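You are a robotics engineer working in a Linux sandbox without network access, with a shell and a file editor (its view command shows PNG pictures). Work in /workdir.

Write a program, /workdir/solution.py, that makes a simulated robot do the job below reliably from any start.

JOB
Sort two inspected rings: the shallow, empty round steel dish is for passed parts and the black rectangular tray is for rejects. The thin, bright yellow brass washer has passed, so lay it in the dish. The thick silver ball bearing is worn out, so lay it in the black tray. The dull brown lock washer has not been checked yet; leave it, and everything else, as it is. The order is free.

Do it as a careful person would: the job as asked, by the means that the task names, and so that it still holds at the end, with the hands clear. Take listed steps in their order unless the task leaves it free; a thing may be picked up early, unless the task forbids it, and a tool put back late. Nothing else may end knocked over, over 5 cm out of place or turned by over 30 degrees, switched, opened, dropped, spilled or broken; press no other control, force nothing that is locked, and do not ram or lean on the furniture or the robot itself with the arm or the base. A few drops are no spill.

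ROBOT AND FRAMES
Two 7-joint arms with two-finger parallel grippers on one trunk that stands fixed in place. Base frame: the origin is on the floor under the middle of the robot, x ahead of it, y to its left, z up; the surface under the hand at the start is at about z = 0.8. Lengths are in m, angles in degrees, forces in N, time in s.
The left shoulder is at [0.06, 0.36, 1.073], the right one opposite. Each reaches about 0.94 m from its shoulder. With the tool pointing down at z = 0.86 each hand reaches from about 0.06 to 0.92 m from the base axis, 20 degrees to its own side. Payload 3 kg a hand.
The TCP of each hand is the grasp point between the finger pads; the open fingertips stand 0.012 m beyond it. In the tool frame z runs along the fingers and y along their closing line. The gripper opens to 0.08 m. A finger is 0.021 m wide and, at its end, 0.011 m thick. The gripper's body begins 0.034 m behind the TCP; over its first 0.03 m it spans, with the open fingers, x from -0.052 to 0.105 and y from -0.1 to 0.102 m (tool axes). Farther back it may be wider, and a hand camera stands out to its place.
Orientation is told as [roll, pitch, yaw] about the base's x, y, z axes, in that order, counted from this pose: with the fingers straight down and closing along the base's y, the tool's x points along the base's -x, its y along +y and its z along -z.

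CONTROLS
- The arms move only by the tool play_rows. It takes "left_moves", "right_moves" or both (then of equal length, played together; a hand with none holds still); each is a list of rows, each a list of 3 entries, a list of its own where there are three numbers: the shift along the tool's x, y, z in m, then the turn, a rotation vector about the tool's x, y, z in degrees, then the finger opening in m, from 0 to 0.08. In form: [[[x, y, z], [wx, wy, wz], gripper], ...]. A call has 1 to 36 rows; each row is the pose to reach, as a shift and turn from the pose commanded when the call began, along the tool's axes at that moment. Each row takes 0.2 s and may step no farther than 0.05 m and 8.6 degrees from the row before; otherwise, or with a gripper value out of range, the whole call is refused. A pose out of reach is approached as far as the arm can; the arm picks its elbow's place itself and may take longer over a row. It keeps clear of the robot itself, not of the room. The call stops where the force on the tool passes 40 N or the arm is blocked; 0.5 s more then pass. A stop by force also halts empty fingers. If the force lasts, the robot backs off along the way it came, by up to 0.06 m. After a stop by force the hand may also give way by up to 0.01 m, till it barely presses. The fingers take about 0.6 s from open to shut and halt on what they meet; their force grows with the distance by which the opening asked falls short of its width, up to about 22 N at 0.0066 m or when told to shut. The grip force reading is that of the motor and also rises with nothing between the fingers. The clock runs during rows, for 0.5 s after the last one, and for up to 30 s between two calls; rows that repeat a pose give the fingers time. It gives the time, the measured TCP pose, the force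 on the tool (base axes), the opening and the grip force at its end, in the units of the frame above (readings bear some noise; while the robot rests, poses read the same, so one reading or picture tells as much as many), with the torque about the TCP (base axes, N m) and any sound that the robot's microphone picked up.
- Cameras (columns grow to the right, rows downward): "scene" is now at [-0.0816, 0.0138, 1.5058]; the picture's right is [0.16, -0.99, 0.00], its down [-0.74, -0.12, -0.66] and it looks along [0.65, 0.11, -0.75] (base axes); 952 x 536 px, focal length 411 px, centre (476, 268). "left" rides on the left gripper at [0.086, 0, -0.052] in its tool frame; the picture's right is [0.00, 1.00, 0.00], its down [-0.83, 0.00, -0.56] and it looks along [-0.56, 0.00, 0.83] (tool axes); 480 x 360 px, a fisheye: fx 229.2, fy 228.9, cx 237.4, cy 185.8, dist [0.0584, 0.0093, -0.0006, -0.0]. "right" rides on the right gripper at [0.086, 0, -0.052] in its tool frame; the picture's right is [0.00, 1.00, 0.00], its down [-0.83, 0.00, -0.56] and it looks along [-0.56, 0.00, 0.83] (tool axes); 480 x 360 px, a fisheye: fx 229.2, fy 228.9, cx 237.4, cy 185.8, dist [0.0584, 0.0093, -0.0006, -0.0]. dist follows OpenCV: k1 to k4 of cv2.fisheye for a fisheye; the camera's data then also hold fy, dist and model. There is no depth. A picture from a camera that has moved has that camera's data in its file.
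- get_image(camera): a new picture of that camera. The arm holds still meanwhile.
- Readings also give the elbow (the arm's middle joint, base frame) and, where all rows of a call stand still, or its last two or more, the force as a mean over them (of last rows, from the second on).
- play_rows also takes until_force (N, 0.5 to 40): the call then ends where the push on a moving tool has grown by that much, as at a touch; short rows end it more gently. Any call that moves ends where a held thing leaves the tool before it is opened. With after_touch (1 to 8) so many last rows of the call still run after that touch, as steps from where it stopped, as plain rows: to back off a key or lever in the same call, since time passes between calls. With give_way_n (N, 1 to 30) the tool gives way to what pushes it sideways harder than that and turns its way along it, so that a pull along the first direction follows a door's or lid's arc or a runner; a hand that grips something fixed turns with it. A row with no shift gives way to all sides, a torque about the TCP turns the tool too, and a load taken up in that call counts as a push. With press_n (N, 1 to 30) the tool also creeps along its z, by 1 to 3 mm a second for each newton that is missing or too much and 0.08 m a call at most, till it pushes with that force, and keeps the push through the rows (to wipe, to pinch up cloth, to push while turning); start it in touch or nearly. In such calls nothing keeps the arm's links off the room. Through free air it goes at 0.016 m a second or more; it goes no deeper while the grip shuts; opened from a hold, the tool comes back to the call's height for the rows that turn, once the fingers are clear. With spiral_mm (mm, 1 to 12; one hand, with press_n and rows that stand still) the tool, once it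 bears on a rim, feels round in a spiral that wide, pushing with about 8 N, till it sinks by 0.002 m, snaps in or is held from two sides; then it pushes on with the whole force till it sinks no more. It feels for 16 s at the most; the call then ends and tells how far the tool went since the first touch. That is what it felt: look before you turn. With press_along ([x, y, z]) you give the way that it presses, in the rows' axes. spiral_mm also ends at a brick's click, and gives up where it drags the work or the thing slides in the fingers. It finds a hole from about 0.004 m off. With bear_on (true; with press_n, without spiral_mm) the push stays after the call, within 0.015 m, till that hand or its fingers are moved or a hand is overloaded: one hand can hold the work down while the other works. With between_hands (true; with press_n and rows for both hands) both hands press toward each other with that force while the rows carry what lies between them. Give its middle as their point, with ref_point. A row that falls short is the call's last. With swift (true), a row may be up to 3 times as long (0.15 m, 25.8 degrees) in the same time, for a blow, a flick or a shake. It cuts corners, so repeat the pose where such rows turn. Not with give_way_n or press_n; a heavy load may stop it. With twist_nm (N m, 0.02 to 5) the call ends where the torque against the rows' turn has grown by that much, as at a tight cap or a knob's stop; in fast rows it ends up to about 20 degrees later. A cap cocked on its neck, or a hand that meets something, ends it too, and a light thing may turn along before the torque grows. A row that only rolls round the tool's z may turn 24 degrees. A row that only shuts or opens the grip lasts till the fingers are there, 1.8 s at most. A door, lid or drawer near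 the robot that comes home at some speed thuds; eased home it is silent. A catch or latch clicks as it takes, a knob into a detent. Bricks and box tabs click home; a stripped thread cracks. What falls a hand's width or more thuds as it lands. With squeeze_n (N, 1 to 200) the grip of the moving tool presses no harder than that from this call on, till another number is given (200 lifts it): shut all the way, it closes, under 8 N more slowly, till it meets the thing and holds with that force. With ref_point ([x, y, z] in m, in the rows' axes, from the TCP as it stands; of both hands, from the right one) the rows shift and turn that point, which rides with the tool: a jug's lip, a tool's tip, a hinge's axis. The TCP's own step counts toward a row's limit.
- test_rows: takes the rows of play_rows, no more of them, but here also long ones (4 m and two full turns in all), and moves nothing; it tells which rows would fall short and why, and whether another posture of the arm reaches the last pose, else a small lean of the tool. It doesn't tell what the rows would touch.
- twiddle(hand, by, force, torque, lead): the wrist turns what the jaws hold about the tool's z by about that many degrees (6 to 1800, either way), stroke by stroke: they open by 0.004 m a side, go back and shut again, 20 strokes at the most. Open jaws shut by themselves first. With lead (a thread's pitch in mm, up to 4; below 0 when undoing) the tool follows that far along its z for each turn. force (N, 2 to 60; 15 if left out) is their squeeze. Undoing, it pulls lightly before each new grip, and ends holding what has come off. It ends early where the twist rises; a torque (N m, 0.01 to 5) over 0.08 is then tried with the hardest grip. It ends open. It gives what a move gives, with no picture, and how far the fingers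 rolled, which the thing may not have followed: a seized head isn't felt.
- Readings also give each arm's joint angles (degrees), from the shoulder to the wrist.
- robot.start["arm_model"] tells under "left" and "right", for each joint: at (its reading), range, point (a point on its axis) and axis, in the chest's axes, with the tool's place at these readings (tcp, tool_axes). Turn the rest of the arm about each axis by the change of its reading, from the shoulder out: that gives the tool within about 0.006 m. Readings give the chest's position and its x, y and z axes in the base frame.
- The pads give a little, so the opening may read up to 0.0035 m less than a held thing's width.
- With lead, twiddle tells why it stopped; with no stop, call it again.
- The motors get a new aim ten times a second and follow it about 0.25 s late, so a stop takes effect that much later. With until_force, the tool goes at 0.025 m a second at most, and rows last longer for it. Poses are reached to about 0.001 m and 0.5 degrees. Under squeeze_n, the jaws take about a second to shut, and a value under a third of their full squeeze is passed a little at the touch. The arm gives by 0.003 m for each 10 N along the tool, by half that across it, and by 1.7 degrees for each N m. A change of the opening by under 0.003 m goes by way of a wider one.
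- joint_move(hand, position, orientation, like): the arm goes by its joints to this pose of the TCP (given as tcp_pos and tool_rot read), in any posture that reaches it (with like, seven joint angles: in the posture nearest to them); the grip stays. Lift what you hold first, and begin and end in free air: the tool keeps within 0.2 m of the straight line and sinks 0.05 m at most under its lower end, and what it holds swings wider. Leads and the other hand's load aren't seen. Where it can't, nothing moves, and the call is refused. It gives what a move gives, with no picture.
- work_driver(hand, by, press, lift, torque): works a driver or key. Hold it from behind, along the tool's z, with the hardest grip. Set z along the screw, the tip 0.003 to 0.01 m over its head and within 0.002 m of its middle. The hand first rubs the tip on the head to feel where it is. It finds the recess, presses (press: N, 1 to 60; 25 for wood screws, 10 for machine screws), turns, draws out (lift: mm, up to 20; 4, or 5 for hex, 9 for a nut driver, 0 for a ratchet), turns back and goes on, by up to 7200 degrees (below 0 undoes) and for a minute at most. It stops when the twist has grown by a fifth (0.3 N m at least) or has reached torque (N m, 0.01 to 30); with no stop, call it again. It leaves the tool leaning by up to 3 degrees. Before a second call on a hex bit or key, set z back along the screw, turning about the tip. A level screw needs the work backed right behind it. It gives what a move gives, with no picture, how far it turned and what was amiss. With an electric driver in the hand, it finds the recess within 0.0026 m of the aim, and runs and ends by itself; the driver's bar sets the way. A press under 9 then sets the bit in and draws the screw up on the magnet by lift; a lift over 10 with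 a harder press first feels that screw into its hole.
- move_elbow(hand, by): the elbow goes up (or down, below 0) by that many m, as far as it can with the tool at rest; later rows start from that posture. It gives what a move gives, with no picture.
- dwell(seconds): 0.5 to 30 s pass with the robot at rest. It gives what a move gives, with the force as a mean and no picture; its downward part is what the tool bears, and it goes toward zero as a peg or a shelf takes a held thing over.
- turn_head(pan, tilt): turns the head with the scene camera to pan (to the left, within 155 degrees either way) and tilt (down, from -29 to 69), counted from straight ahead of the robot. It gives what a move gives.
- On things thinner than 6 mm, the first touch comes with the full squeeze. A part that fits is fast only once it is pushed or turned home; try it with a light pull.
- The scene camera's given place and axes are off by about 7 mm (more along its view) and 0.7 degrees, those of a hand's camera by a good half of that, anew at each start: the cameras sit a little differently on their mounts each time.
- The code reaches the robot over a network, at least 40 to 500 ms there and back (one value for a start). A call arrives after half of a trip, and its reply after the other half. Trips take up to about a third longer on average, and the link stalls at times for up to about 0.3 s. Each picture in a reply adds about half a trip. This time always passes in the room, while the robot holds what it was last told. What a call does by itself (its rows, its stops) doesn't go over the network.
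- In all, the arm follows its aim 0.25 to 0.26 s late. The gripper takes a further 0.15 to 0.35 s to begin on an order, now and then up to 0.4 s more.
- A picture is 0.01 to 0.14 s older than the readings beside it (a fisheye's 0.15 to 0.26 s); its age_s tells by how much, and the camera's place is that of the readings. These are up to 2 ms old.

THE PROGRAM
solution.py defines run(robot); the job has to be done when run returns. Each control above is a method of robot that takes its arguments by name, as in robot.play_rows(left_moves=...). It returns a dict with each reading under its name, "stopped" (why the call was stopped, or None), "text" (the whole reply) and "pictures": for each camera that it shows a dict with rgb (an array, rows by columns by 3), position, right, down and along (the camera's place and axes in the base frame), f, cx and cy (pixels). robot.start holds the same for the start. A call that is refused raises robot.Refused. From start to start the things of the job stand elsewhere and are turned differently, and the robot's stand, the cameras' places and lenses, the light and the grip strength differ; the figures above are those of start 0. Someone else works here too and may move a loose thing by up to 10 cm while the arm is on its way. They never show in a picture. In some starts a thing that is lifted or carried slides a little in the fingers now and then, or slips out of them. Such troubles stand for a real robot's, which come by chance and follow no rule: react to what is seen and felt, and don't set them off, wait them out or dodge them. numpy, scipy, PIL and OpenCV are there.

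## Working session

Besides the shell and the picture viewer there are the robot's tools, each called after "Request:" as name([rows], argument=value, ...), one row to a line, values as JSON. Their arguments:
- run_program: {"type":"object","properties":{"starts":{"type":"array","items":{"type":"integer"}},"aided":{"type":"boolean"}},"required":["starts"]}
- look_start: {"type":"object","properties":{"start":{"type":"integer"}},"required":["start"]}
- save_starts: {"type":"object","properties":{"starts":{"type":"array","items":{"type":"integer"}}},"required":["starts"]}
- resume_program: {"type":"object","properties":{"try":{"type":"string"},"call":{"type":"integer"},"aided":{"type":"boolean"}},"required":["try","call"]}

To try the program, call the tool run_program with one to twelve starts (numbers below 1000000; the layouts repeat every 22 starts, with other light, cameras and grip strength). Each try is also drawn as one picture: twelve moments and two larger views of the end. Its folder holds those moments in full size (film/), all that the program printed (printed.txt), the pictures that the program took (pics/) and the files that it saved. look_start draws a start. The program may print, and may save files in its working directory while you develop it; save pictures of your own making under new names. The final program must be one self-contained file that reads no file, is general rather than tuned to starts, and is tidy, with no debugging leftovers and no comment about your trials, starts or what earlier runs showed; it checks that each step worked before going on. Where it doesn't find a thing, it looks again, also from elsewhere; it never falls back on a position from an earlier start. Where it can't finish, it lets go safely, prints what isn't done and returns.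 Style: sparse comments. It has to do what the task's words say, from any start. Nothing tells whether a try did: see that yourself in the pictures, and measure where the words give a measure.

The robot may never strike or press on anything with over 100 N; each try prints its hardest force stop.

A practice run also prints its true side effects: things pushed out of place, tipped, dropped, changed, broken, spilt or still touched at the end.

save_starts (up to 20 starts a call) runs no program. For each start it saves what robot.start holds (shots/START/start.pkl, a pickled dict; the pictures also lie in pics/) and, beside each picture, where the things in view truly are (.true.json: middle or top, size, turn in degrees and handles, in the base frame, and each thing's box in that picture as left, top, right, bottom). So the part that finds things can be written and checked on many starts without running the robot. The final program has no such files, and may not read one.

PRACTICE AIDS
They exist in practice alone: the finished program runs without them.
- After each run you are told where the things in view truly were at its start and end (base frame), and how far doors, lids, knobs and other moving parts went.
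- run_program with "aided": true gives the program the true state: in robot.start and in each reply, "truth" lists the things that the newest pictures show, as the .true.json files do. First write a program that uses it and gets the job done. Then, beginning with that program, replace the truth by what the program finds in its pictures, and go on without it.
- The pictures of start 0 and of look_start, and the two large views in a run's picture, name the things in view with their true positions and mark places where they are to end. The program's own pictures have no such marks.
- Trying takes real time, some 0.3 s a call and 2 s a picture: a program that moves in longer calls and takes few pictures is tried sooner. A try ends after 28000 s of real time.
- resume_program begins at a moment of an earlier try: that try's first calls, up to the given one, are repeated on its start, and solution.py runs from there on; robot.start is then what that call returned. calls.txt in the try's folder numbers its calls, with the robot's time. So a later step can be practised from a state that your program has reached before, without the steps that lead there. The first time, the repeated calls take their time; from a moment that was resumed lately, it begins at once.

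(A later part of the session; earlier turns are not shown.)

Request:
run_program(starts=[110,111,112,113,114,115,116,117,118,119,120,121], aided=true)

```text
start 110: the program ran to its end; ended at 186 s after 71 calls; force stops 0; side effects: none; picture: runs/012_start110/film.png
truly, at the start (base frame, m): brass washer middle [0.251, -0.158, 0.801], turned 70.0 degrees; soak dish top [0.537, -0.14, 0.804], turned 168.0 degrees; worn ball bearing middle [0.728, 0.052, 0.804], turned -20.0 degrees; drain tray top [0.59, 0.267, 0.804], turned -90.0 degrees; left carton flap middle [0.808, -0.337, 1.017], turned to -0.0 degrees (shut 0.0, open 190.0); right carton flap middle [0.77, -0.486, 1.017], turned to -0.0 degrees (shut 0.0, open 190.0); drain tray middle [0.59, 0.267, 0.825], turned -90.0 degrees; long flange bolt middle [0.541, 0.336, 0.808], turned -66.0 degrees; long flange bolt middle [0.559, 0.206, 0.808], turned -9.0 degrees; cardboard scrap middle [0.568, -0.335, 0.802]; long flange bolt middle [0.478, 0.216, 0.808], turned 6.0 degrees; clean steel dish middle [0.537, -0.14, 0.818], turned 168.0 degrees; parts carton middle [0.789, -0.412, 0.907], turned 166.0 degrees; long flange bolt middle [0.643, 0.278, 0.808], turned 41.0 degrees; front sprocket middle [0.635, 0.224, 0.807], turned -88.0 degrees; rusty nut middle [0.719, 0.218, 0.81], turned -88.0 degrees
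truly, at the end (base frame, m): brass washer middle [0.533, -0.139, 0.805], turned 93.0 degrees; soak dish top [0.538, -0.14, 0.804], turned 168.0 degrees; worn ball bearing middle [0.558, 0.264, 0.808], turned -141.0 degrees; drain tray top [0.59, 0.267, 0.804], turned -90.0 degrees; shop rag middle [0.358, 0.608, 0.801]; bronze bush middle [0.39, 0.85, 0.837], slid to 0.0 (shut 0.0, open 0.012); sprocket hub middle [0.39, 0.85, 0.82], turned -90.0 degrees
truly, parts that move: left carton flap turns from 0 (shut) to 190 (open) degrees: -0 at the start, -0 to -0 on the way, -0 at the end; right carton flap turns from 0 (shut) to 190 (open) degrees: -0 at the start, -0 to -0 on the way, -0 at the end; worn ball bearing inner race turns from 0 (shut) to 360 (open) degrees: 0 at the start, 0 to 0 on the way, 0 at the end; bronze bush slides from 0 (shut) to 12 (open) mm: 0 at the start, 0 to 0 on the way, 0 at the end
Done: the brass washer lies in the steel dish and the ball bearing in the black tray.

start 111: the program ran to its end; ended at 240 s after 101 calls; force stops 0; side effects: none; picture: runs/012_start111/film.png
truly, at the start (base frame, m): brass washer middle [0.552, -0.056, 0.801], turned 25.0 degrees; soak dish top [0.831, -0.107, 0.804], turned 162.0 degrees; worn ball bearing middle [0.465, -0.085, 0.804], turned 163.0 degrees; drain tray top [0.74, 0.267, 0.804], turned -90.0 degrees; worn ball bearing inner race middle [0.465, -0.085, 0.804], turned to 0.0 degrees (shut 0.0, open 360.0); long flange bolt middle [0.628, 0.216, 0.808], turned 6.0 degrees; long flange bolt middle [0.709, 0.206, 0.808], turned -9.0 degrees; drain tray middle [0.74, 0.267, 0.825], turned -90.0 degrees; cardboard scrap middle [0.718, -0.335, 0.802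]; long flange bolt middle [0.691, 0.336, 0.808], turned -66.0 degrees; front sprocket middle [0.785, 0.224, 0.807], turned -88.0 degrees; lock washer middle [0.75, 0.05, 0.801], turned -90.0 degrees; long flange bolt middle [0.793, 0.278, 0.808], turned 41.0 degrees; clean steel dish middle [0.831, -0.107, 0.818], turned 162.0 degrees; rusty nut middle [0.869, 0.218, 0.81], turned -88.0 degrees
truly, at the end (base frame, m): brass washer middle [0.83, -0.109, 0.805], turned 26.0 degrees; soak dish top [0.831, -0.107, 0.804], turned 162.0 degrees; worn ball bearing middle [0.687, 0.261, 0.808], turned 48.0 degrees; drain tray top [0.74, 0.267, 0.804], turned -90.0 degrees; shop rag middle [0.508, 0.608, 0.801]; bronze bush middle [0.54, 0.85, 0.837], slid to 0.0 (shut 0.0, open 0.012); sprocket hub middle [0.54, 0.85, 0.82], turned -90.0 degrees
truly, parts that move: worn ball bearing inner race turns from 0 (shut) to 360 (open) degrees: 0 at the start, 0 to 0 on the way, 0 at the end; left carton flap turns from 0 (shut) to 190 (open) degrees: -0 at the start, -0 to -0 on the way, -0 at the end; bronze bush slides from 0 (shut) to 12 (open) mm: 0 at the start, 0 to 0 on the way, 0 at the end; right carton flap turns from 0 (shut) to 190 (open) degrees: -0 at the start, -0 to -0 on the way, -0 at the end
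Trying again: the ball bearing slipped out of the fingers.
Trying again: the ball bearing slipped out of the fingers.
Done: the brass washer lies in the steel dish and the ball bearing in the black tray.

start 112: the program ran to its end; ended at 189 s after 82 calls; force stops 0; side effects: none; picture: runs/012_start112/film.png
truly, at the start (base frame, m): brass washer middle [0.703, -0.044, 0.801], turned 87.0 degrees; soak dish top [0.832, -0.086, 0.804], turned 101.0 degrees; worn ball bearing middle [0.622, -0.058, 0.804], turned 132.0 degrees; drain tray top [0.69, 0.217, 0.804], turned -90.0 degrees; worn ball bearing inner race middle [0.622, -0.058, 0.804], turned to 0.0 degrees (shut 0.0, open 360.0); cardboard scrap middle [0.668, -0.385, 0.802]; left carton flap middle [0.908, -0.387, 1.017], turned to -0.0 degrees (shut 0.0, open 190.0); clean steel dish middle [0.832, -0.086, 0.818], turned 101.0 degrees; drain tray middle [0.69, 0.217, 0.825], turned -90.0 degrees; lock washer middle [0.7, 0.0, 0.801], turned -90.0 degrees; long flange bolt middle [0.641, 0.286, 0.808], turned -66.0 degrees; long flange bolt middle [0.659, 0.156, 0.808], turned -9.0 degrees; long flange bolt middle [0.578, 0.166, 0.808], turned 6.0 degrees; long flange bolt middle [0.743, 0.228, 0.808], turned 41.0 degrees; front sprocket middle [0.735, 0.174, 0.807], turned -88.0 degrees; parts carton middle [0.889, -0.462, 0.907], turned 166.0 degrees
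truly, at the end (base frame, m): soak dish top [0.832, -0.086, 0.804], turned 101.0 degrees; worn ball bearing middle [0.631, 0.215, 0.808], turned 169.0 degrees; drain tray top [0.69, 0.218, 0.804], turned -90.0 degrees; shop rag middle [0.458, 0.558, 0.801]; bronze bush middle [0.49, 0.8, 0.837], slid to 0.0 (shut 0.0, open 0.012); sprocket hub middle [0.49, 0.8, 0.82], turned -90.0 degrees
truly, parts that move: worn ball bearing inner race turns from 0 (shut) to 360 (open) degrees: 0 at the start, 0 to 0 on the way, 0 at the end; left carton flap turns from 0 (shut) to 190 (open) degrees: -0 at the start, -0 to -0 on the way, -0 at the end; bronze bush slides from 0 (shut) to 12 (open) mm: 0 at the start, 0 to 0 on the way, 0 at the end
Trying again: the brass washer slipped out of the fingers.
Trying again: the ball bearing slipped out of the fingers.
Done: the brass washer lies in the steel dish and the ball bearing in the black tray.

start 113: the program ran to its end; ended at 215 s after 87 calls; force stops 0; side effects: none; picture: runs/012_start113/film.png
truly, at the start (base frame, m): brass washer middle [0.751, -0.041, 0.801], turned 46.0 degrees; soak dish top [0.884, -0.085, 0.804], turned -24.0 degrees; worn ball bearing middle [0.582, -0.168, 0.804], turned -49.0 degrees; drain tray top [0.74, 0.267, 0.804], turned -90.0 degrees; worn ball bearing inner race middle [0.582, -0.168, 0.804], turned to 0.0 degrees (shut 0.0, open 360.0); long flange bolt middle [0.628, 0.216, 0.808], turned 6.0 degrees; cardboard scrap middle [0.718, -0.335, 0.802]; long flange bolt middle [0.709, 0.206, 0.808], turned -9.0 degrees; long flange bolt middle [0.691, 0.336, 0.808], turned -66.0 degrees; drain tray middle [0.74, 0.267, 0.825], turned -90.0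 degrees; front sprocket middle [0.785, 0.224, 0.807], turned -88.0 degrees; long flange bolt middle [0.793, 0.278, 0.808], turned 41.0 degrees; lock washer middle [0.75, 0.05, 0.801], turned -90.0 degrees; left carton flap middle [0.958, -0.337, 1.017], turned to -0.0 degrees (shut 0.0, open 190.0)
truly, at the end (base frame, m): soak dish top [0.884, -0.085, 0.804], turned -24.0 degrees; worn ball bearing middle [0.706, 0.268, 0.808], turned -70.0 degrees; drain tray top [0.74, 0.267, 0.804], turned -90.0 degrees; shop rag middle [0.508, 0.608, 0.801]; bronze bush middle [0.54, 0.85, 0.837], slid to 0.0 (shut 0.0, open 0.012); sprocket hub middle [0.54, 0.85, 0.82], turned -90.0 degrees
truly, parts that move: worn ball bearing inner race turns from 0 (shut) to 360 (open) degrees: 0 at the start, 0 to 0 on the way, 0 at the end; left carton flap turns from 0 (shut) to 190 (open) degrees: -0 at the start, -0 to -0 on the way, -0 at the end; bronze bush slides from 0 (shut) to 12 (open) mm: 0 at the start, 0 to 0 on the way, 0 at the end
Trying again: the brass washer slipped out of the fingers.
Done: the brass washer lies in the steel dish and the ball bearing in the black tray.

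start 114: the program ran to its end; ended at 189 s after 71 calls; force stops 0; side effects: none; picture: runs/012_start114/film.png
truly, at the start (base frame, m): brass washer middle [0.503, -0.138, 0.801], turned -54.0 degrees; soak dish top [0.668, -0.205, 0.804], turned 44.0 degrees; worn ball bearing middle [0.516, -0.064, 0.804], turned 171.0 degrees; drain tray top [0.74, 0.217, 0.804], turned -90.0 degrees; worn ball bearing inner race middle [0.516, -0.064, 0.804], turned to 0.0 degrees (shut 0.0, open 360.0); clean steel dish middle [0.668, -0.205, 0.818], turned 44.0 degrees; long flange bolt middle [0.628, 0.166, 0.808], turned 6.0 degrees; long flange bolt middle [0.709, 0.156, 0.808], turned -9.0 degrees; drain tray middle [0.74, 0.217, 0.825], turned -90.0 degrees; long flange bolt middle [0.691, 0.286, 0.808], turned -66.0 degrees; front sprocket middle [0.785, 0.174, 0.807], turned -88.0 degrees; long flange bolt middle [0.793, 0.228, 0.808], turned 41.0 degrees; cardboard scrap middle [0.718, -0.385, 0.802]; lock washer middle [0.75, 0.0, 0.801], turned -90.0 degrees; rusty nut middle [0.869, 0.168, 0.81], turned -88.0 degrees; foil seal middle [0.822, 0.409, 0.801]
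truly, at the end (base frame, m): brass washer middle [0.668, -0.204, 0.805], turned -67.0 degrees; soak dish top [0.668, -0.205, 0.804], turned 44.0 degrees; worn ball bearing middle [0.706, 0.219, 0.808], turned 133.0 degrees; drain tray top [0.74, 0.217, 0.804], turned -90.0 degrees; shop rag middle [0.508, 0.558, 0.801]; bronze bush middle [0.54, 0.8, 0.837], slid to 0.0 (shut 0.0, open 0.012); sprocket hub middle [0.54, 0.8, 0.82], turned -90.0 degrees
truly, parts that move: worn ball bearing inner race turns from 0 (shut) to 360 (open) degrees: 0 at the start, -0.3 to 0 on the way, -0.3 at the end; left carton flap turns from 0 (shut) to 190 (open) degrees: -0 at the start, -0 to -0 on the way, -0 at the end; bronze bush slides from 0 (shut) to 12 (open) mm: 0 at the start, 0 to 0 on the way, 0 at the end; right carton flap turns from 0 (shut) to 190 (open) degrees: -0 at the start, -0 to -0 on the way, -0 at the end
Done: the brass washer lies in the steel dish and the ball bearing in the black tray.

start 115: the program ran to its end; ended at 169 s after 73 calls; force stops 0; side effects: none; picture: runs/012_start115/film.png
truly, at the start (base frame, m): brass washer middle [0.592, -0.335, 0.801], turned 62.0 degrees; soak dish top [0.777, -0.171, 0.804], turned 110.0 degrees; worn ball bearing middle [0.615, -0.227, 0.804], turned 28.0 degrees; drain tray top [0.618, 0.131, 0.804], turned 84.0 degrees; long flange bolt middle [0.564, 0.126, 0.808], turned -145.0 degrees; drain tray middle [0.618, 0.131, 0.825], turned 84.0 degrees; long flange bolt middle [0.659, 0.058, 0.808], turned 108.0 degrees; front sprocket middle [0.577, 0.179, 0.807], turned 86.0 degrees; rusty nut middle [0.494, 0.194, 0.81], turned 86.0 degrees; long flange bolt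 middle [0.655, 0.189, 0.808], turned 165.0 degrees; worn ball bearing inner race middle [0.615, -0.227, 0.804], turned to 0.0 degrees (shut 0.0, open 360.0); lock washer middle [0.7, -0.05, 0.801], turned -90.0 degrees; cardboard scrap middle [0.668, -0.435, 0.802]; long flange bolt middle [0.734, 0.17, 0.808], turned 180.0 degrees; left carton flap middle [0.908, -0.437, 1.017], turned to -0.0 degrees (shut 0.0, open 190.0); clean steel dish middle [0.777, -0.171, 0.818], turned 110.0 degrees
truly, at the end (base frame, m): brass washer middle [0.778, -0.17, 0.805], turned 75.0 degrees; soak dish top [0.777, -0.171, 0.804], turned 110.0 degrees; worn ball bearing middle [0.65, 0.132, 0.808], turned -21.0 degrees; drain tray top [0.618, 0.131, 0.804], turned 84.0 degrees; shop rag middle [0.458, 0.508, 0.801]; bronze bush middle [0.49, 0.75, 0.837], slid to 0.0 (shut 0.0, open 0.012); sprocket hub middle [0.49, 0.75, 0.82], turned -90.0 degrees
truly, parts that move: worn ball bearing inner race turns from 0 (shut) to 360 (open) degrees: 0 at the start, 0 to 0 on the way, 0 at the end; left carton flap turns from 0 (shut) to 190 (open) degrees: -0 at the start, -0 to -0 on the way, -0 at the end; bronze bush slides from 0 (shut) to 12 (open) mm: 0 at the start, 0 to 0 on the way, 0 at the end; right carton flap turns from 0 (shut) to 190 (open) degrees: -0 at the start, -0 to -0 on the way, -0 at the end
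Done: the brass washer lies in the steel dish and the ball bearing in the black tray.

start 116: the program ran to its end; ended at 232 s after 81 calls; force stops 0; side effects: none; picture: runs/012_start116/film.png
truly, at the start (base frame, m): brass washer middle [0.382, -0.142, 0.801], turned -125.0 degrees; soak dish top [0.788, -0.101, 0.804], turned -24.0 degrees; worn ball bearing middle [0.483, -0.096, 0.804], turned 137.0 degrees; drain tray top [0.69, 0.267, 0.804], turned -90.0 degrees; long flange bolt middle [0.578, 0.216, 0.808], turned 6.0 degrees; cardboard scrap middle [0.668, -0.335, 0.802]; long flange bolt middle [0.641, 0.336, 0.808], turned -66.0 degrees; long flange bolt middle [0.659, 0.206, 0.808], turned -9.0 degrees; drain tray middle [0.69, 0.267, 0.825], turned -90.0 degrees; front sprocket middle [0.735, 0.224, 0.807], turned -88.0 degrees; long flange bolt middle [0.743, 0.278, 0.808], turned 41.0 degrees; worn ball bearing inner race middle [0.483, -0.096, 0.804], turned to 0.0 degrees (shut 0.0, open 360.0); lock washer middle [0.7, 0.05, 0.801], turned -90.0 degrees; rusty nut middle [0.819, 0.218, 0.81], turned -88.0 degrees; right carton flap middle [0.869, -0.487, 1.017], turned to -0.0 degrees (shut 0.0, open 190.0); left carton flap middle [0.908, -0.337, 1.017], turned to -0.0 degrees (shut 0.0, open 190.0)
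truly, at the end (base frame, m): brass washer middle [0.787, -0.1, 0.805], turned -99.0 degrees; soak dish top [0.788, -0.101, 0.804], turned -24.0 degrees; worn ball bearing middle [0.607, 0.277, 0.808], turned 130.0 degrees; drain tray top [0.69, 0.267, 0.804], turned -90.0 degrees; shop rag middle [0.458, 0.608, 0.801]; bronze bush middle [0.49, 0.85, 0.837], slid to 0.0 (shut 0.0, open 0.012); sprocket hub middle [0.49, 0.85, 0.82], turned -90.0 degrees
truly, parts that move: worn ball bearing inner race turns from 0 (shut) to 360 (open) degrees: 0 at the start, 0 to 0 on the way, 0 at the end; right carton flap turns from 0 (shut) to 190 (open) degrees: -0 at the start, -0 to -0 on the way, -0 at the end; left carton flap turns from 0 (shut) to 190 (open) degrees: -0 at the start, -0 to -0 on the way, -0 at the end; bronze bush slides from 0 (shut) to 12 (open) mm: 0 at the start, 0 to 0 on the way, 0 at the end
Trying again: the brass washer is no longer seen under the hand.
Done: the brass washer lies in the steel dish and the ball bearing in the black tray.

start 117: the program ran to its end; ended at 171 s after 71 calls; force stops 0; side effects: none; picture: runs/012_start117/film.png
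truly, at the start (base frame, m): brass washer middle [0.38, -0.025, 0.801], turned 21.0 degrees; soak dish top [0.761, -0.15, 0.804], turned 139.0 degrees; worn ball bearing middle [0.734, 0.005, 0.804], turned 114.0 degrees; drain tray top [0.64, 0.217, 0.804], turned -90.0 degrees; left carton flap middle [0.858, -0.387, 1.017], turned to -0.0 degrees (shut 0.0, open 190.0); long flange bolt middle [0.528, 0.166, 0.808], turned 6.0 degrees; long flange bolt middle [0.591, 0.286, 0.808], turned -66.0 degrees; long flange bolt middle [0.609, 0.156, 0.808], turned -9.0 degrees; drain tray middle [0.64, 0.217, 0.825], turned -90.0 degrees; cardboard scrap middle [0.618, -0.385, 0.802]; right carton flap middle [0.819, -0.537, 1.017], turned to -0.0 degrees (shut 0.0, open 190.0); front sprocket middle [0.685, 0.174, 0.807], turned -88.0 degrees; long flange bolt middle [0.693, 0.228, 0.808], turned 41.0 degrees; parts carton middle [0.839, -0.462, 0.907], turned 166.0 degrees; clean steel dish middle [0.761, -0.15, 0.818], turned 139.0 degrees; lock washer middle [0.65, 0.0, 0.801], turned -90.0 degrees
truly, at the end (base frame, m): brass washer middle [0.761, -0.151, 0.805], turned 16.0 degrees; soak dish top [0.761, -0.15, 0.804], turned 139.0 degrees; worn ball bearing middle [0.612, 0.2, 0.808], turned 86.0 degrees; drain tray top [0.64, 0.217, 0.804], turned -90.0 degrees; shop rag middle [0.408, 0.558, 0.801]; bronze bush middle [0.44, 0.8, 0.837], slid to 0.0 (shut 0.0, open 0.012); sprocket hub middle [0.44, 0.8, 0.82], turned -90.0 degrees
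truly, parts that move: left carton flap turns from 0 (shut) to 190 (open) degrees: -0 at the start, -0 to -0 on the way, -0 at the end; right carton flap turns from 0 (shut) to 190 (open) degrees: -0 at the start, -0 to -0 on the way, -0 at the end; worn ball bearing inner race turns from 0 (shut) to 360 (open) degrees: 0 at the start, 0 to 0 on the way, 0 at the end; bronze bush slides from 0 (shut) to 12 (open) mm: 0 at the start, 0 to 0 on the way, 0 at the end
Done: the brass washer lies in the steel dish and the ball bearing in the black tray.

start 118: the program ran to its end; ended at 234 s after 99 calls; force stops 0; side effects: none; picture: runs/012_start118/film.png
truly, at the start (base frame, m): brass washer middle [0.674, -0.194, 0.801], turned 63.0 degrees; soak dish top [0.837, -0.119, 0.804], turned -46.0 degrees; worn ball bearing middle [0.52, -0.176, 0.804], turned 48.0 degrees; drain tray top [0.655, 0.212, 0.804], turned 83.0 degrees; drain tray middle [0.655, 0.212, 0.825], turned 83.0 degrees; long flange bolt middle [0.601, 0.208, 0.808], turned -146.0 degrees; long flange bolt middle [0.695, 0.138, 0.808], turned 107.0 degrees; front sprocket middle [0.615, 0.26, 0.807], turned 85.0 degrees; long flange bolt middle [0.693, 0.27, 0.808], turned 164.0 degrees; rusty nut middle [0.532, 0.276, 0.81], turned 85.0 degrees; worn ball bearing inner race middle [0.52, -0.176, 0.804], turned to 0.0 degrees (shut 0.0, open 360.0); long flange bolt middle [0.772, 0.25, 0.808], turned 179.0 degrees; cardboard scrap middle [0.668, -0.385, 0.802]; lock washer middle [0.7, 0.0, 0.801], turned -90.0 degrees; foil seal middle [0.772, 0.409, 0.801]; left carton flap middle [0.908, -0.387, 1.017], turned to -0.0 degrees (shut 0.0, open 190.0)
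truly, at the end (base frame, m): brass washer middle [0.84, -0.118, 0.805], turned 107.0 degrees; soak dish top [0.837, -0.119, 0.804], turned -46.0 degrees; worn ball bearing middle [0.637, 0.174, 0.808], turned 114.0 degrees; drain tray top [0.655, 0.212, 0.804], turned 83.0 degrees; shop rag middle [0.458, 0.558, 0.801]; bronze bush middle [0.49, 0.8, 0.837], slid to 0.0 (shut 0.0, open 0.012); sprocket hub middle [0.49, 0.8, 0.82], turned -90.0 degrees
truly, parts that move: worn ball bearing inner race turns from 0 (shut) to 360 (open) degrees: 0 at the start, 0 to 0 on the way, 0 at the end; left carton flap turns from 0 (shut) to 190 (open) degrees: -0 at the start, -0 to -0 on the way, -0 at the end; bronze bush slides from 0 (shut) to 12 (open) mm: 0 at the start, 0 to 0 on the way, 0 at the end; right carton flap turns from 0 (shut) to 190 (open) degrees: -0 at the start, -0 to -0 on the way, -0 at the end
Trying again: the brass washer is no longer seen under the hand.
Trying again: the brass washer slipped out of the fingers.
Done: the brass washer lies in the steel dish and the ball bearing in the black tray.

start 119: the program ran to its end; ended at 173 s after 72 calls; force stops 0; side effects: none; picture: runs/012_start119/film.png
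truly, at the start (base frame, m): brass washer middle [0.435, -0.089, 0.801], turned 174.0 degrees; soak dish top [0.864, -0.118, 0.804], turned -135.0 degrees; worn ball bearing middle [0.646, -0.102, 0.804], turned -86.0 degrees; drain tray top [0.74, 0.217, 0.804], turned -90.0 degrees; long flange bolt middle [0.628, 0.166, 0.808], turned 6.0 degrees; long flange bolt middle [0.709, 0.156, 0.808], turned -9.0 degrees; worn ball bearing inner race middle [0.646, -0.102, 0.804], turned to 0.0 degrees (shut 0.0, open 360.0); long flange bolt middle [0.691, 0.286, 0.808], turned -66.0 degrees; drain tray middle [0.74, 0.217, 0.825], turned -90.0 degrees; cardboard scrap middle [0.718, -0.385, 0.802]; front sprocket middle [0.785, 0.174, 0.807], turned -88.0 degrees; left carton flap middle [0.958, -0.387, 1.017], turned to -0.0 degrees (shut 0.0, open 190.0); long flange bolt middle [0.793, 0.228, 0.808], turned 41.0 degrees; lock washer middle [0.75, 0.0, 0.801], turned -90.0 degrees; clean steel dish middle [0.864, -0.118, 0.818], turned -135.0 degrees; right carton flap middle [0.92, -0.536, 1.017], turned to -0.0 degrees (shut 0.0, open 190.0)
truly, at the end (base frame, m): soak dish top [0.864, -0.118, 0.804], turned -135.0 degrees; worn ball bearing middle [0.63, 0.218, 0.808], turned -46.0 degrees; drain tray top [0.74, 0.217, 0.804], turned -90.0 degrees; shop rag middle [0.508, 0.558, 0.801]; bronze bush middle [0.54, 0.8, 0.837], slid to 0.0 (shut 0.0, open 0.012); sprocket hub middle [0.54, 0.8, 0.82], turned -90.0 degrees
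truly, parts that move: worn ball bearing inner race turns from 0 (shut) to 360 (open) degrees: 0 at the start, 0 to 0 on the way, 0 at the end; left carton flap turns from 0 (shut) to 190 (open) degrees: -0 at the start, -0 to -0 on the way, -0 at the end; right carton flap turns from 0 (shut) to 190 (open) degrees: -0 at the start, -0 to -0 on the way, -0 at the end; bronze bush slides from 0 (shut) to 12 (open) mm: 0 at the start, 0 to 0 on the way, 0 at the end
Done: the brass washer lies in the steel dish and the ball bearing in the black tray.

start 120: the program ran to its end; ended at 196 s after 79 calls; force stops 0; side effects: none; picture: runs/012_start120/film.png
truly, at the start (base frame, m): brass washer middle [0.454, -0.078, 0.801], turned 30.0 degrees; soak dish top [0.765, -0.183, 0.804], turned -148.0 degrees; worn ball bearing middle [0.591, -0.063, 0.804], turned 159.0 degrees; drain tray top [0.74, 0.167, 0.804], turned -90.0 degrees; long flange bolt middle [0.628, 0.116, 0.808], turned 6.0 degrees; long flange bolt middle [0.691, 0.236, 0.808], turned -66.0 degrees; long flange bolt middle [0.709, 0.106, 0.808], turned -9.0 degrees; drain tray middle [0.74, 0.167, 0.825], turned -90.0 degrees; cardboard scrap middle [0.718, -0.435, 0.802]; worn ball bearing inner race middle [0.591, -0.063, 0.804], turned to 0.0 degrees (shut 0.0, open 360.0); front sprocket middle [0.785, 0.124, 0.807], turned -88.0 degrees; long flange bolt middle [0.793, 0.178, 0.808], turned 41.0 degrees; clean steel dish middle [0.765, -0.183, 0.818], turned -148.0 degrees; lock washer middle [0.75, -0.05, 0.801], turned -90.0 degrees; shop rag middle [0.508, 0.508, 0.801]; rusty nut middle [0.869, 0.118, 0.81], turned -88.0 degrees
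truly, at the end (base frame, m): brass washer middle [0.764, -0.181, 0.805], turned -19.0 degrees; soak dish top [0.765, -0.183, 0.804], turned -148.0 degrees; worn ball bearing middle [0.634, 0.179, 0.808], turned -177.0 degrees; drain tray top [0.74, 0.167, 0.804], turned -90.0 degrees; shop rag middle [0.508, 0.508, 0.801]; bronze bush middle [0.54, 0.75, 0.837], slid to 0.0 (shut 0.0, open 0.012); sprocket hub middle [0.54, 0.75, 0.82], turned -90.0 degrees
truly, parts that move: worn ball bearing inner race turns from 0 (shut) to 360 (open) degrees: 0 at the start, 0 to 0 on the way, -0 at the end; bronze bush slides from 0 (shut) to 12 (open) mm: 0 at the start, 0 to 0 on the way, 0 at the end; left carton flap turns from 0 (shut) to 190 (open) degrees: -0 at the start, -0 to -0 on the way, -0 at the end
Trying again: the ball bearing is no longer seen under the hand.
Done: the brass washer lies in the steel dish and the ball bearing in the black tray.

start 121: the program ran to its end; ended at 189 s after 81 calls; force stops 0; side effects: none; picture: runs/012_start121/film.png
truly, at the start (base frame, m): brass washer middle [0.545, -0.341, 0.801], turned 94.0 degrees; soak dish top [0.851, -0.205, 0.804], turned 150.0 degrees; worn ball bearing middle [0.452, -0.076, 0.804], turned 140.0 degrees; drain tray top [0.653, 0.198, 0.804], turned -174.0 degrees; worn ball bearing inner race middle [0.452, -0.076, 0.804], turned to 0.0 degrees (shut 0.0, open 360.0); cardboard scrap middle [0.718, -0.435, 0.802]; rusty nut middle [0.616, 0.064, 0.81], turned -172.0 degrees; front sprocket middle [0.614, 0.149, 0.807], turned -172.0 degrees; long flange bolt middle [0.588, 0.223, 0.808], turned -94.0 degrees; drain tray middle [0.653, 0.198, 0.825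], turned -174.0 degrees; long flange bolt middle [0.668, 0.146, 0.808], turned -44.0 degrees; long flange bolt middle [0.591, 0.304, 0.808], turned -79.0 degrees
truly, at the end (base frame, m): soak dish top [0.851, -0.205, 0.804], turned 150.0 degrees; worn ball bearing middle [0.654, 0.212, 0.808], turned 148.0 degrees; drain tray top [0.653, 0.198, 0.804], turned -174.0 degrees; shop rag middle [0.508, 0.508, 0.801]; bronze bush middle [0.54, 0.75, 0.837], slid to 0.0 (shut 0.0, open 0.012); sprocket hub middle [0.54, 0.75, 0.82], turned -90.0 degrees
truly, parts that move: worn ball bearing inner race turns from 0 (shut) to 360 (open) degrees: 0 at the start, 0 to 0 on the way, 0 at the end; bronze bush slides from 0 (shut) to 12 (open) mm: 0 at the start, 0 to 0 on the way, 0 at the end; left carton flap turns from 0 (shut) to 190 (open) degrees: -0 at the start, -0 to -0 on the way, -0 at the end
Trying again: the brass washer is no longer seen under the hand.
Done: the brass washer lies in the steel dish and the ball bearing in the black tray.
```

```bash
cd /workdir && ls && ls runs | tail -20 && wc -l dev/main.py && sed -n 1,330p dev/main.py
```

```text
__pycache__
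dev
pics
runs
shots
solution.py
start0
009_start102
009_start89
009_start92
009_start94
009_start95
009_start98
010_start92
011_start92
012_start110
012_start111
012_start112
012_start113
012_start114
012_start115
012_start116
012_start117
012_start118
012_start119
012_start120
012_start121
1038 dev/main.py
"""Lays the brass washer in the steel dish and the ball bearing in the black tray.

A pose is [x, y, z, yaw, lean_x, lean_y]: the lean tells, in degrees, where the fingers point off the vertical.
"""
from collections import namedtuple
from contextlib import contextmanager, suppress
from itertools import product

import cv2
import numpy as np
from scipy import ndimage
from scipy.spatial import cKDTree
from scipy.spatial.transform import Rotation

TABLE = 0.8
FLOOR = TABLE + 0.004
BENCH = (0.14, 1.04, -0.62, 0.62)
WITHIN_REACH = (0.14, 0.95, -0.52, 0.52)
DISH_RIM, DISH_RADIUS, DISH_FLOOR_RADIUS = TABLE + 0.036, 0.075, 0.068
TRAY_RIM, TRAY_HALF, TRAY_LIP, TRAY_CORNER = TABLE + 0.05, np.array([0.183, 0.134]), 0.013, 0.035
BASIN_RIM, BASIN_RADIUS = TABLE + 0.09, 0.121
CARTON_TOP = TABLE + 0.22

CLOSE, CARRY, HOVER, HIGH = TABLE + 0.042, TABLE + 0.09, TABLE + 0.12, TABLE + 0.29
TIP, PAD = 0.012, 0.0105
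STRETCH = (0.25, 0.703)
DOWN = np.diag([-1.0, 1.0, -1.0])
HAND_BOXES = np.array([
    [[-0.026, -0.103, -0.15], [0.026, 0.103, -0.034]],
    [[0.0, -0.02, -0.1], [0.108, 0.02, -0.045]],
    [[-0.055, -0.02, -0.1], [0.0, 0.02, -0.045]],
    [[-0.05, -0.05, -0.3], [0.05, 0.05, -0.1]],
])

# Stops of the left hand as (x, y, yaw); the right hand mirrors them.
SURVEYS = (
    ((0.6, 0.17, 0), (0.34, 0.17, 0)),
    ((0.7, 0.2, 0), (0.5, 0.2, -30), (0.42, 0.4, 0)),
    ((0.62, 0.42, 0), (0.52, 0.15, 0), (0.36, 0.25, -35)),
)
PARK = (0.3, 0.6, 30)
ATTEMPTS = 14

Sighting = namedtuple("Sighting", "place level view mount")


class Setback(Exception):
    """A step did not work out."""


class Slip(Setback):
    """The held ring left the fingers."""


def unit(degrees):
    a = np.radians(degrees)
    return np.stack([np.cos(a), np.sin(a)], -1)


def distance(a, b):
    return np.linalg.norm(np.asarray(a)[..., :2] - np.asarray(b)[..., :2], axis=-1)


def raised(xy, z):
    xy = np.asarray(xy, float)[..., :2]
    return np.concatenate([xy, np.full(xy.shape[:-1] + (1,), z)], -1)


def around(xy, half):
    return xy[0] - half, xy[0] + half, xy[1] - half, xy[1] + half


def widened(area, margin):
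    return area[0] - margin, area[1] + margin, area[2] - margin, area[3] + margin


def grid(area, step):
    x, y = np.arange(area[0], area[1], step), np.arange(area[2], area[3], step)
    return np.stack(np.meshgrid(x, y, indexing="ij"), -1)


def blur(image, sigma):
    return cv2.GaussianBlur(image, (0, 0), sigma)


def log_grey(rgb):
    return np.log(np.maximum(rgb.mean(-1), 0) + 15)


# ---------------------------------------------------------------- pictures


class View:
    """A picture that can be sampled at places of the base frame."""

    def __init__(self, picture, arm=None):
        self.camera, self.arm = picture, arm
        self.axes = np.array([picture["right"], picture["down"], picture["along"]], float)
        self.rgb = np.asarray(picture["rgb"], np.float32)
        self.usable = np.ones(self.rgb.shape[:2], np.uint8)
        if arm is not None:
            self.pose = arm.pose.copy()
            self.hide_gripper(arm.width)

    @property
    def origin(self):
        given = np.array(self.camera["position"], float)
        return given if self.arm is None else given + self.arm.mount @ self.axes

    def hide_gripper(self, width):
        rows, cols = np.indices(self.usable.shape)
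        self.usable[np.hypot(cols - self.camera["cx"], rows - self.camera["cy"]) > 1.12 * self.camera["f"]] = 0
        finger = [(-0.003, 0.015), (0.014, 0.015), (0.031, -0.024), (0.031, -0.034), (0.008, -0.034), (-0.003, -0.01)]
        shapes = [[(x, side * (width / 2 + y), z) for x in (-0.013, 0.013) for y, z in finger] for side in (-1, 1)]
        shapes += [[(0.025, y + dy, z) for dy in (0, 0.02) for z in (-0.029, -0.07)] for y in np.arange(-0.11, 0.1, 0.02)]
        for shape in shapes:
            corners = np.stack(self.project(self.pose[:3] + np.array(shape) @ tool_axes(self.pose).T), -1)
            cv2.fillConvexPoly(self.usable, cv2.convexHull(corners.astype(np.int32)), 0)

    def project(self, points):
        c = self.camera
        x, y, z = np.moveaxis((points - self.origin) @ self.axes.T, -1, 0)
        if c.get("dist") is None:
            scale = 1 / np.maximum(z, 1e-3)
        else:
            r = np.hypot(x, y) + 1e-9
            angle = np.arctan2(r, z)
            scale = angle * np.polyval([*c["dist"][::-1], 1], angle ** 2) / r
        u, v = c["cx"] + c["f"] * x * scale, c["cy"] + c.get("fy", c["f"]) * y * scale
        return u.astype(np.float32), v.astype(np.float32)

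    def sample(self, places, z, image=None):
        """Picture values at a 2-d array of places on the level z, and which of them are in sight."""
        u, v = self.project(raised(places, z))
        values = cv2.remap(self.rgb if image is None else image, u, v, cv2.INTER_CUBIC, borderMode=cv2.BORDER_REPLICATE)
        return values, cv2.remap(self.usable, u, v, cv2.INTER_NEAREST) > 0

    def pixel(self, places):
        """How large a pixel is on the bench."""
        ray = raised(places, TABLE) - self.origin
        length = np.linalg.norm(ray, axis=-1)
        return length / self.camera["f"] * np.sqrt(length / np.abs(ray[..., 2]))

    def slopes(self, places, z):
        rgb, seen = self.sample(places, z)
        gx, gy = np.gradient(blur(log_grey(rgb), 0.7))
        return gx + 1j * gy, ndimage.binary_erosion(seen, np.ones((3, 3)), border_value=1)


# ---------------------------------------------------------------- rings

RADII = np.arange(0, 0.02, 0.0005)
SPOKES = unit(np.arange(0, 360, 15))


def band(radius, inner, outer, soft):
    return (np.tanh((radius - inner) / soft) - np.tanh((radius - outer) / soft)) / 2


def kernel_radii(size):
    return np.hypot(*(np.indices((2 * size + 1,) * 2) - size)) * 0.001


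def ring_contrast(image, ring, outside):
    a, b = (band(kernel_radii(18), *limits, 0.0007) for limits in (ring, outside))
    return cv2.filter2D(image, -1, (a / a.sum() - b / b.sum()).astype(np.float32))


def likeness(spokes, model, noise):
    """Mean correlation of the spokes' profiles with a model profile."""
    model = model - model.mean()
    p = spokes - spokes.mean(-1, keepdims=True)
    return ((p * model).mean(-1) / model.std() / np.sqrt((p * p).mean(-1) + noise ** 2)).mean(-1)


class Ring:
    """Finds a ring of known size: a filter proposes places, and spokes round each of them rate it."""

    def rate_at(self, view, image, places, z, scale):
        points = places[:, None, None] + SPOKES[:, None] * RADII[:, None] * scale
        values, seen = view.sample(points.reshape(-1, len(RADII), 2), z, image)
        values, seen = values.reshape(points.shape[:3]), seen.reshape(points.shape[:3])
        in_sight = seen[..., RADII <= self.radius].all(-1).mean(-1) > 0.7
        return self.rate(values, max(view.pixel(places[0]) * 0.8, 0.0008)) * in_sight

    def find(self, view, area, level=TABLE, count=5):
        """The best (score, place) pairs in the area."""
        z, image = level + self.thickness, self.channel(view.rgb)
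        places = grid(widened(area, 0.018), 0.001)
        flat, seen = view.sample(places, z, image)
        inner = np.s_[18:-18, 18:-18]
        proposal, places = (self.propose(flat) * seen)[inner], places[inner]
        peaks = (proposal == ndimage.maximum_filter(proposal, 11)) & (proposal > 0)
        steps = grid((-2, 3, -2, 3), 1).reshape(-1, 2)
        slack = min(0.004 / (view.origin[2] - z), 0.05)
        found = []
        for place in places[peaks][np.argsort(-proposal[peaks])[:3 * count]]:
            for step, scales in ((0.001, [1]), (0.0004, [1 - slack, 1, 1 + slack] if slack > 0.02 else [1])):
                near = place + steps * step
                scores = np.max([self.rate_at(view, image, near, z, s) for s in scales], 0)
                place = near[scores.argmax()]
            found.append((scores.max(), place))
        return sorted(found, key=lambda f: -f[0])[:count]


class BrassWasher(Ring):
    name, radius, thickness, sure = "brass washer", 0.0095, 0.002, 0.42

    def channel(self, rgb):
        r, g, b = np.moveaxis(rgb, -1, 0)
        return np.minimum(2 * g - r - b, r - b) / (np.maximum(r, g) * 0.5 + 70)

    def propose(self, image):
        return ring_contrast(image, (0.005, 0.0095), (0.012, 0.017))

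    def rate(self, yellow, soft):
        ring = yellow[..., (RADII > 0.0055) & (RADII < 0.009)].mean(-1)
        outside = yellow[..., (RADII > 0.012) & (RADII < 0.016)].mean(-1)
        contrast = np.clip(np.percentile(ring - outside, 25, axis=-1), 0, None)
        return likeness(yellow, band(RADII, 0.005, 0.0095, soft), 0.015) * np.tanh(contrast / 0.15)


class Bearing(Ring):
    name, radius, thickness, sure = "ball bearing", 0.016, 0.009, 0.45

    def channel(self, rgb):
        return log_grey(rgb)

    def profile(self, r, soft):
        return band(r, 0.0075, 0.016, soft) + band(r, 0.0075, 0.0098, soft) + band(r, 0.014, 0.016, soft)

    def propose(self, image):
        r = kernel_radii(16)
        weight = (r < 0.0155) / (r + 0.003)
        weight /= weight.sum()
        model = self.profile(r, 0.0012)
        model -= (model * weight).sum()
        mean, square, match = (cv2.filter2D(a, -1, k.astype(np.float32))
                               for a, k in ((image, weight), (image * image, weight), (image, model * weight)))
        return match / np.sqrt(np.maximum(square - mean * mean, 0) + 0.08 ** 2)

    def rate(self, grey, soft):
        model = self.profile(RADII, soft)
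        parts = ((RADII >= a) & (RADII < b) for a, b in ((0, 0.0155), (0.008, 0.0156), (0.0115, 0.0195)))
        hole, seal, edge = (likeness(grey[..., part], model[part], 0.04) for part in parts)
        return np.clip(hole, 0, None) * (seal + np.maximum(edge, 0.5 * seal)) / 2


class LockWasher(Ring):
    name, radius, thickness, sure = "lock washer", 0.011, 0.002, 0.72

    def channel(self, rgb):
        r, _, b = np.moveaxis(rgb, -1, 0)
        return (r - b) / (r * 0.5 + 70)

    def propose(self, image):
        return ring_contrast(image, (0.007, 0.011), (0.013, 0.017))

    def rate(self, brown, soft):
        return likeness(brown, band(RADII, 0.0075, 0.011, soft), 0.015)


WASHER, BEARING, LOCK_WASHER = BrassWasher(), Bearing(), LockWasher()


# ---------------------------------------------------------------- vessels and obstacles


def edge_field(views, places, z):
    """Edge directions on the level z as doubled angles, averaged over the views that see each place."""
    total = count = 0
    for view in views:
        slope, seen = view.slopes(places, z)
        total = total + slope ** 2 / (np.abs(slope) ** 2 + 0.04 ** 2) * seen
        count = count + seen
    field = total / np.maximum(count, 1)
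    return blur(field.real.astype(np.float32), 0.8), blur(field.imag.astype(np.float32), 0.8)


def outline_score(field, points, normals, step):
    """For each place, how well the edges follow an outline centred there."""
    cells = np.round(points / step).astype(int)
    size = np.abs(cells).max()
    score = 0
    for image, weight in zip(field, unit(2 * normals).T):
        kernel = np.zeros((2 * size + 1,) * 2, np.float32)
        np.add.at(kernel, tuple((cells + size).T), weight / len(points))
        score = score + cv2.filter2D(image, -1, kernel, borderType=cv2.BORDER_CONSTANT)
    return score


def best_place(score, places, pad):
    score, places = score[pad:-pad, pad:-pad], places[pad:-pad, pad:-pad]
    best = np.unravel_index(score.argmax(), score.shape)
    return score[best], places[best]


def circle(radius, step=2.0):
    angles = np.arange(0, 360, step)
    return unit(angles) * radius, angles


def find_round(views, area, circles):
    """Best (score, middle) for a vessel made of level circles (radius, z, weight)."""
    step = 0.002
    pad = int(circles[0][0] / step) + 2
    places = grid(widened(area, pad * step), step)
    score = sum(w * outline_score(edge_field(views, places, z), *circle(r), step) for r, z, w in circles)
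    return best_place(score, places, pad)


def walls(points, z, margin):
    """Obstacle points as rows of x, y, z and the clearance that they ask for."""
    return raised(points, z) @ np.eye(3, 4) + [0, 0, 0, margin]


class Dish:
    name, sure, well_inside = "steel dish", 0.22, 0.027

    def __init__(self, middle):
        self.middle = middle

    @classmethod
    def find(cls, views, area, like=None):
        score, middle = find_round(views, area, [(DISH_RADIUS, DISH_RIM - 0.001, 0.7), (DISH_FLOOR_RADIUS, FLOOR, 0.3)])
        return score, cls(middle)

    def depth(self, places):
        """How far inside the rim the places lie."""
        return DISH_RADIUS - distance(places, self.middle)
```

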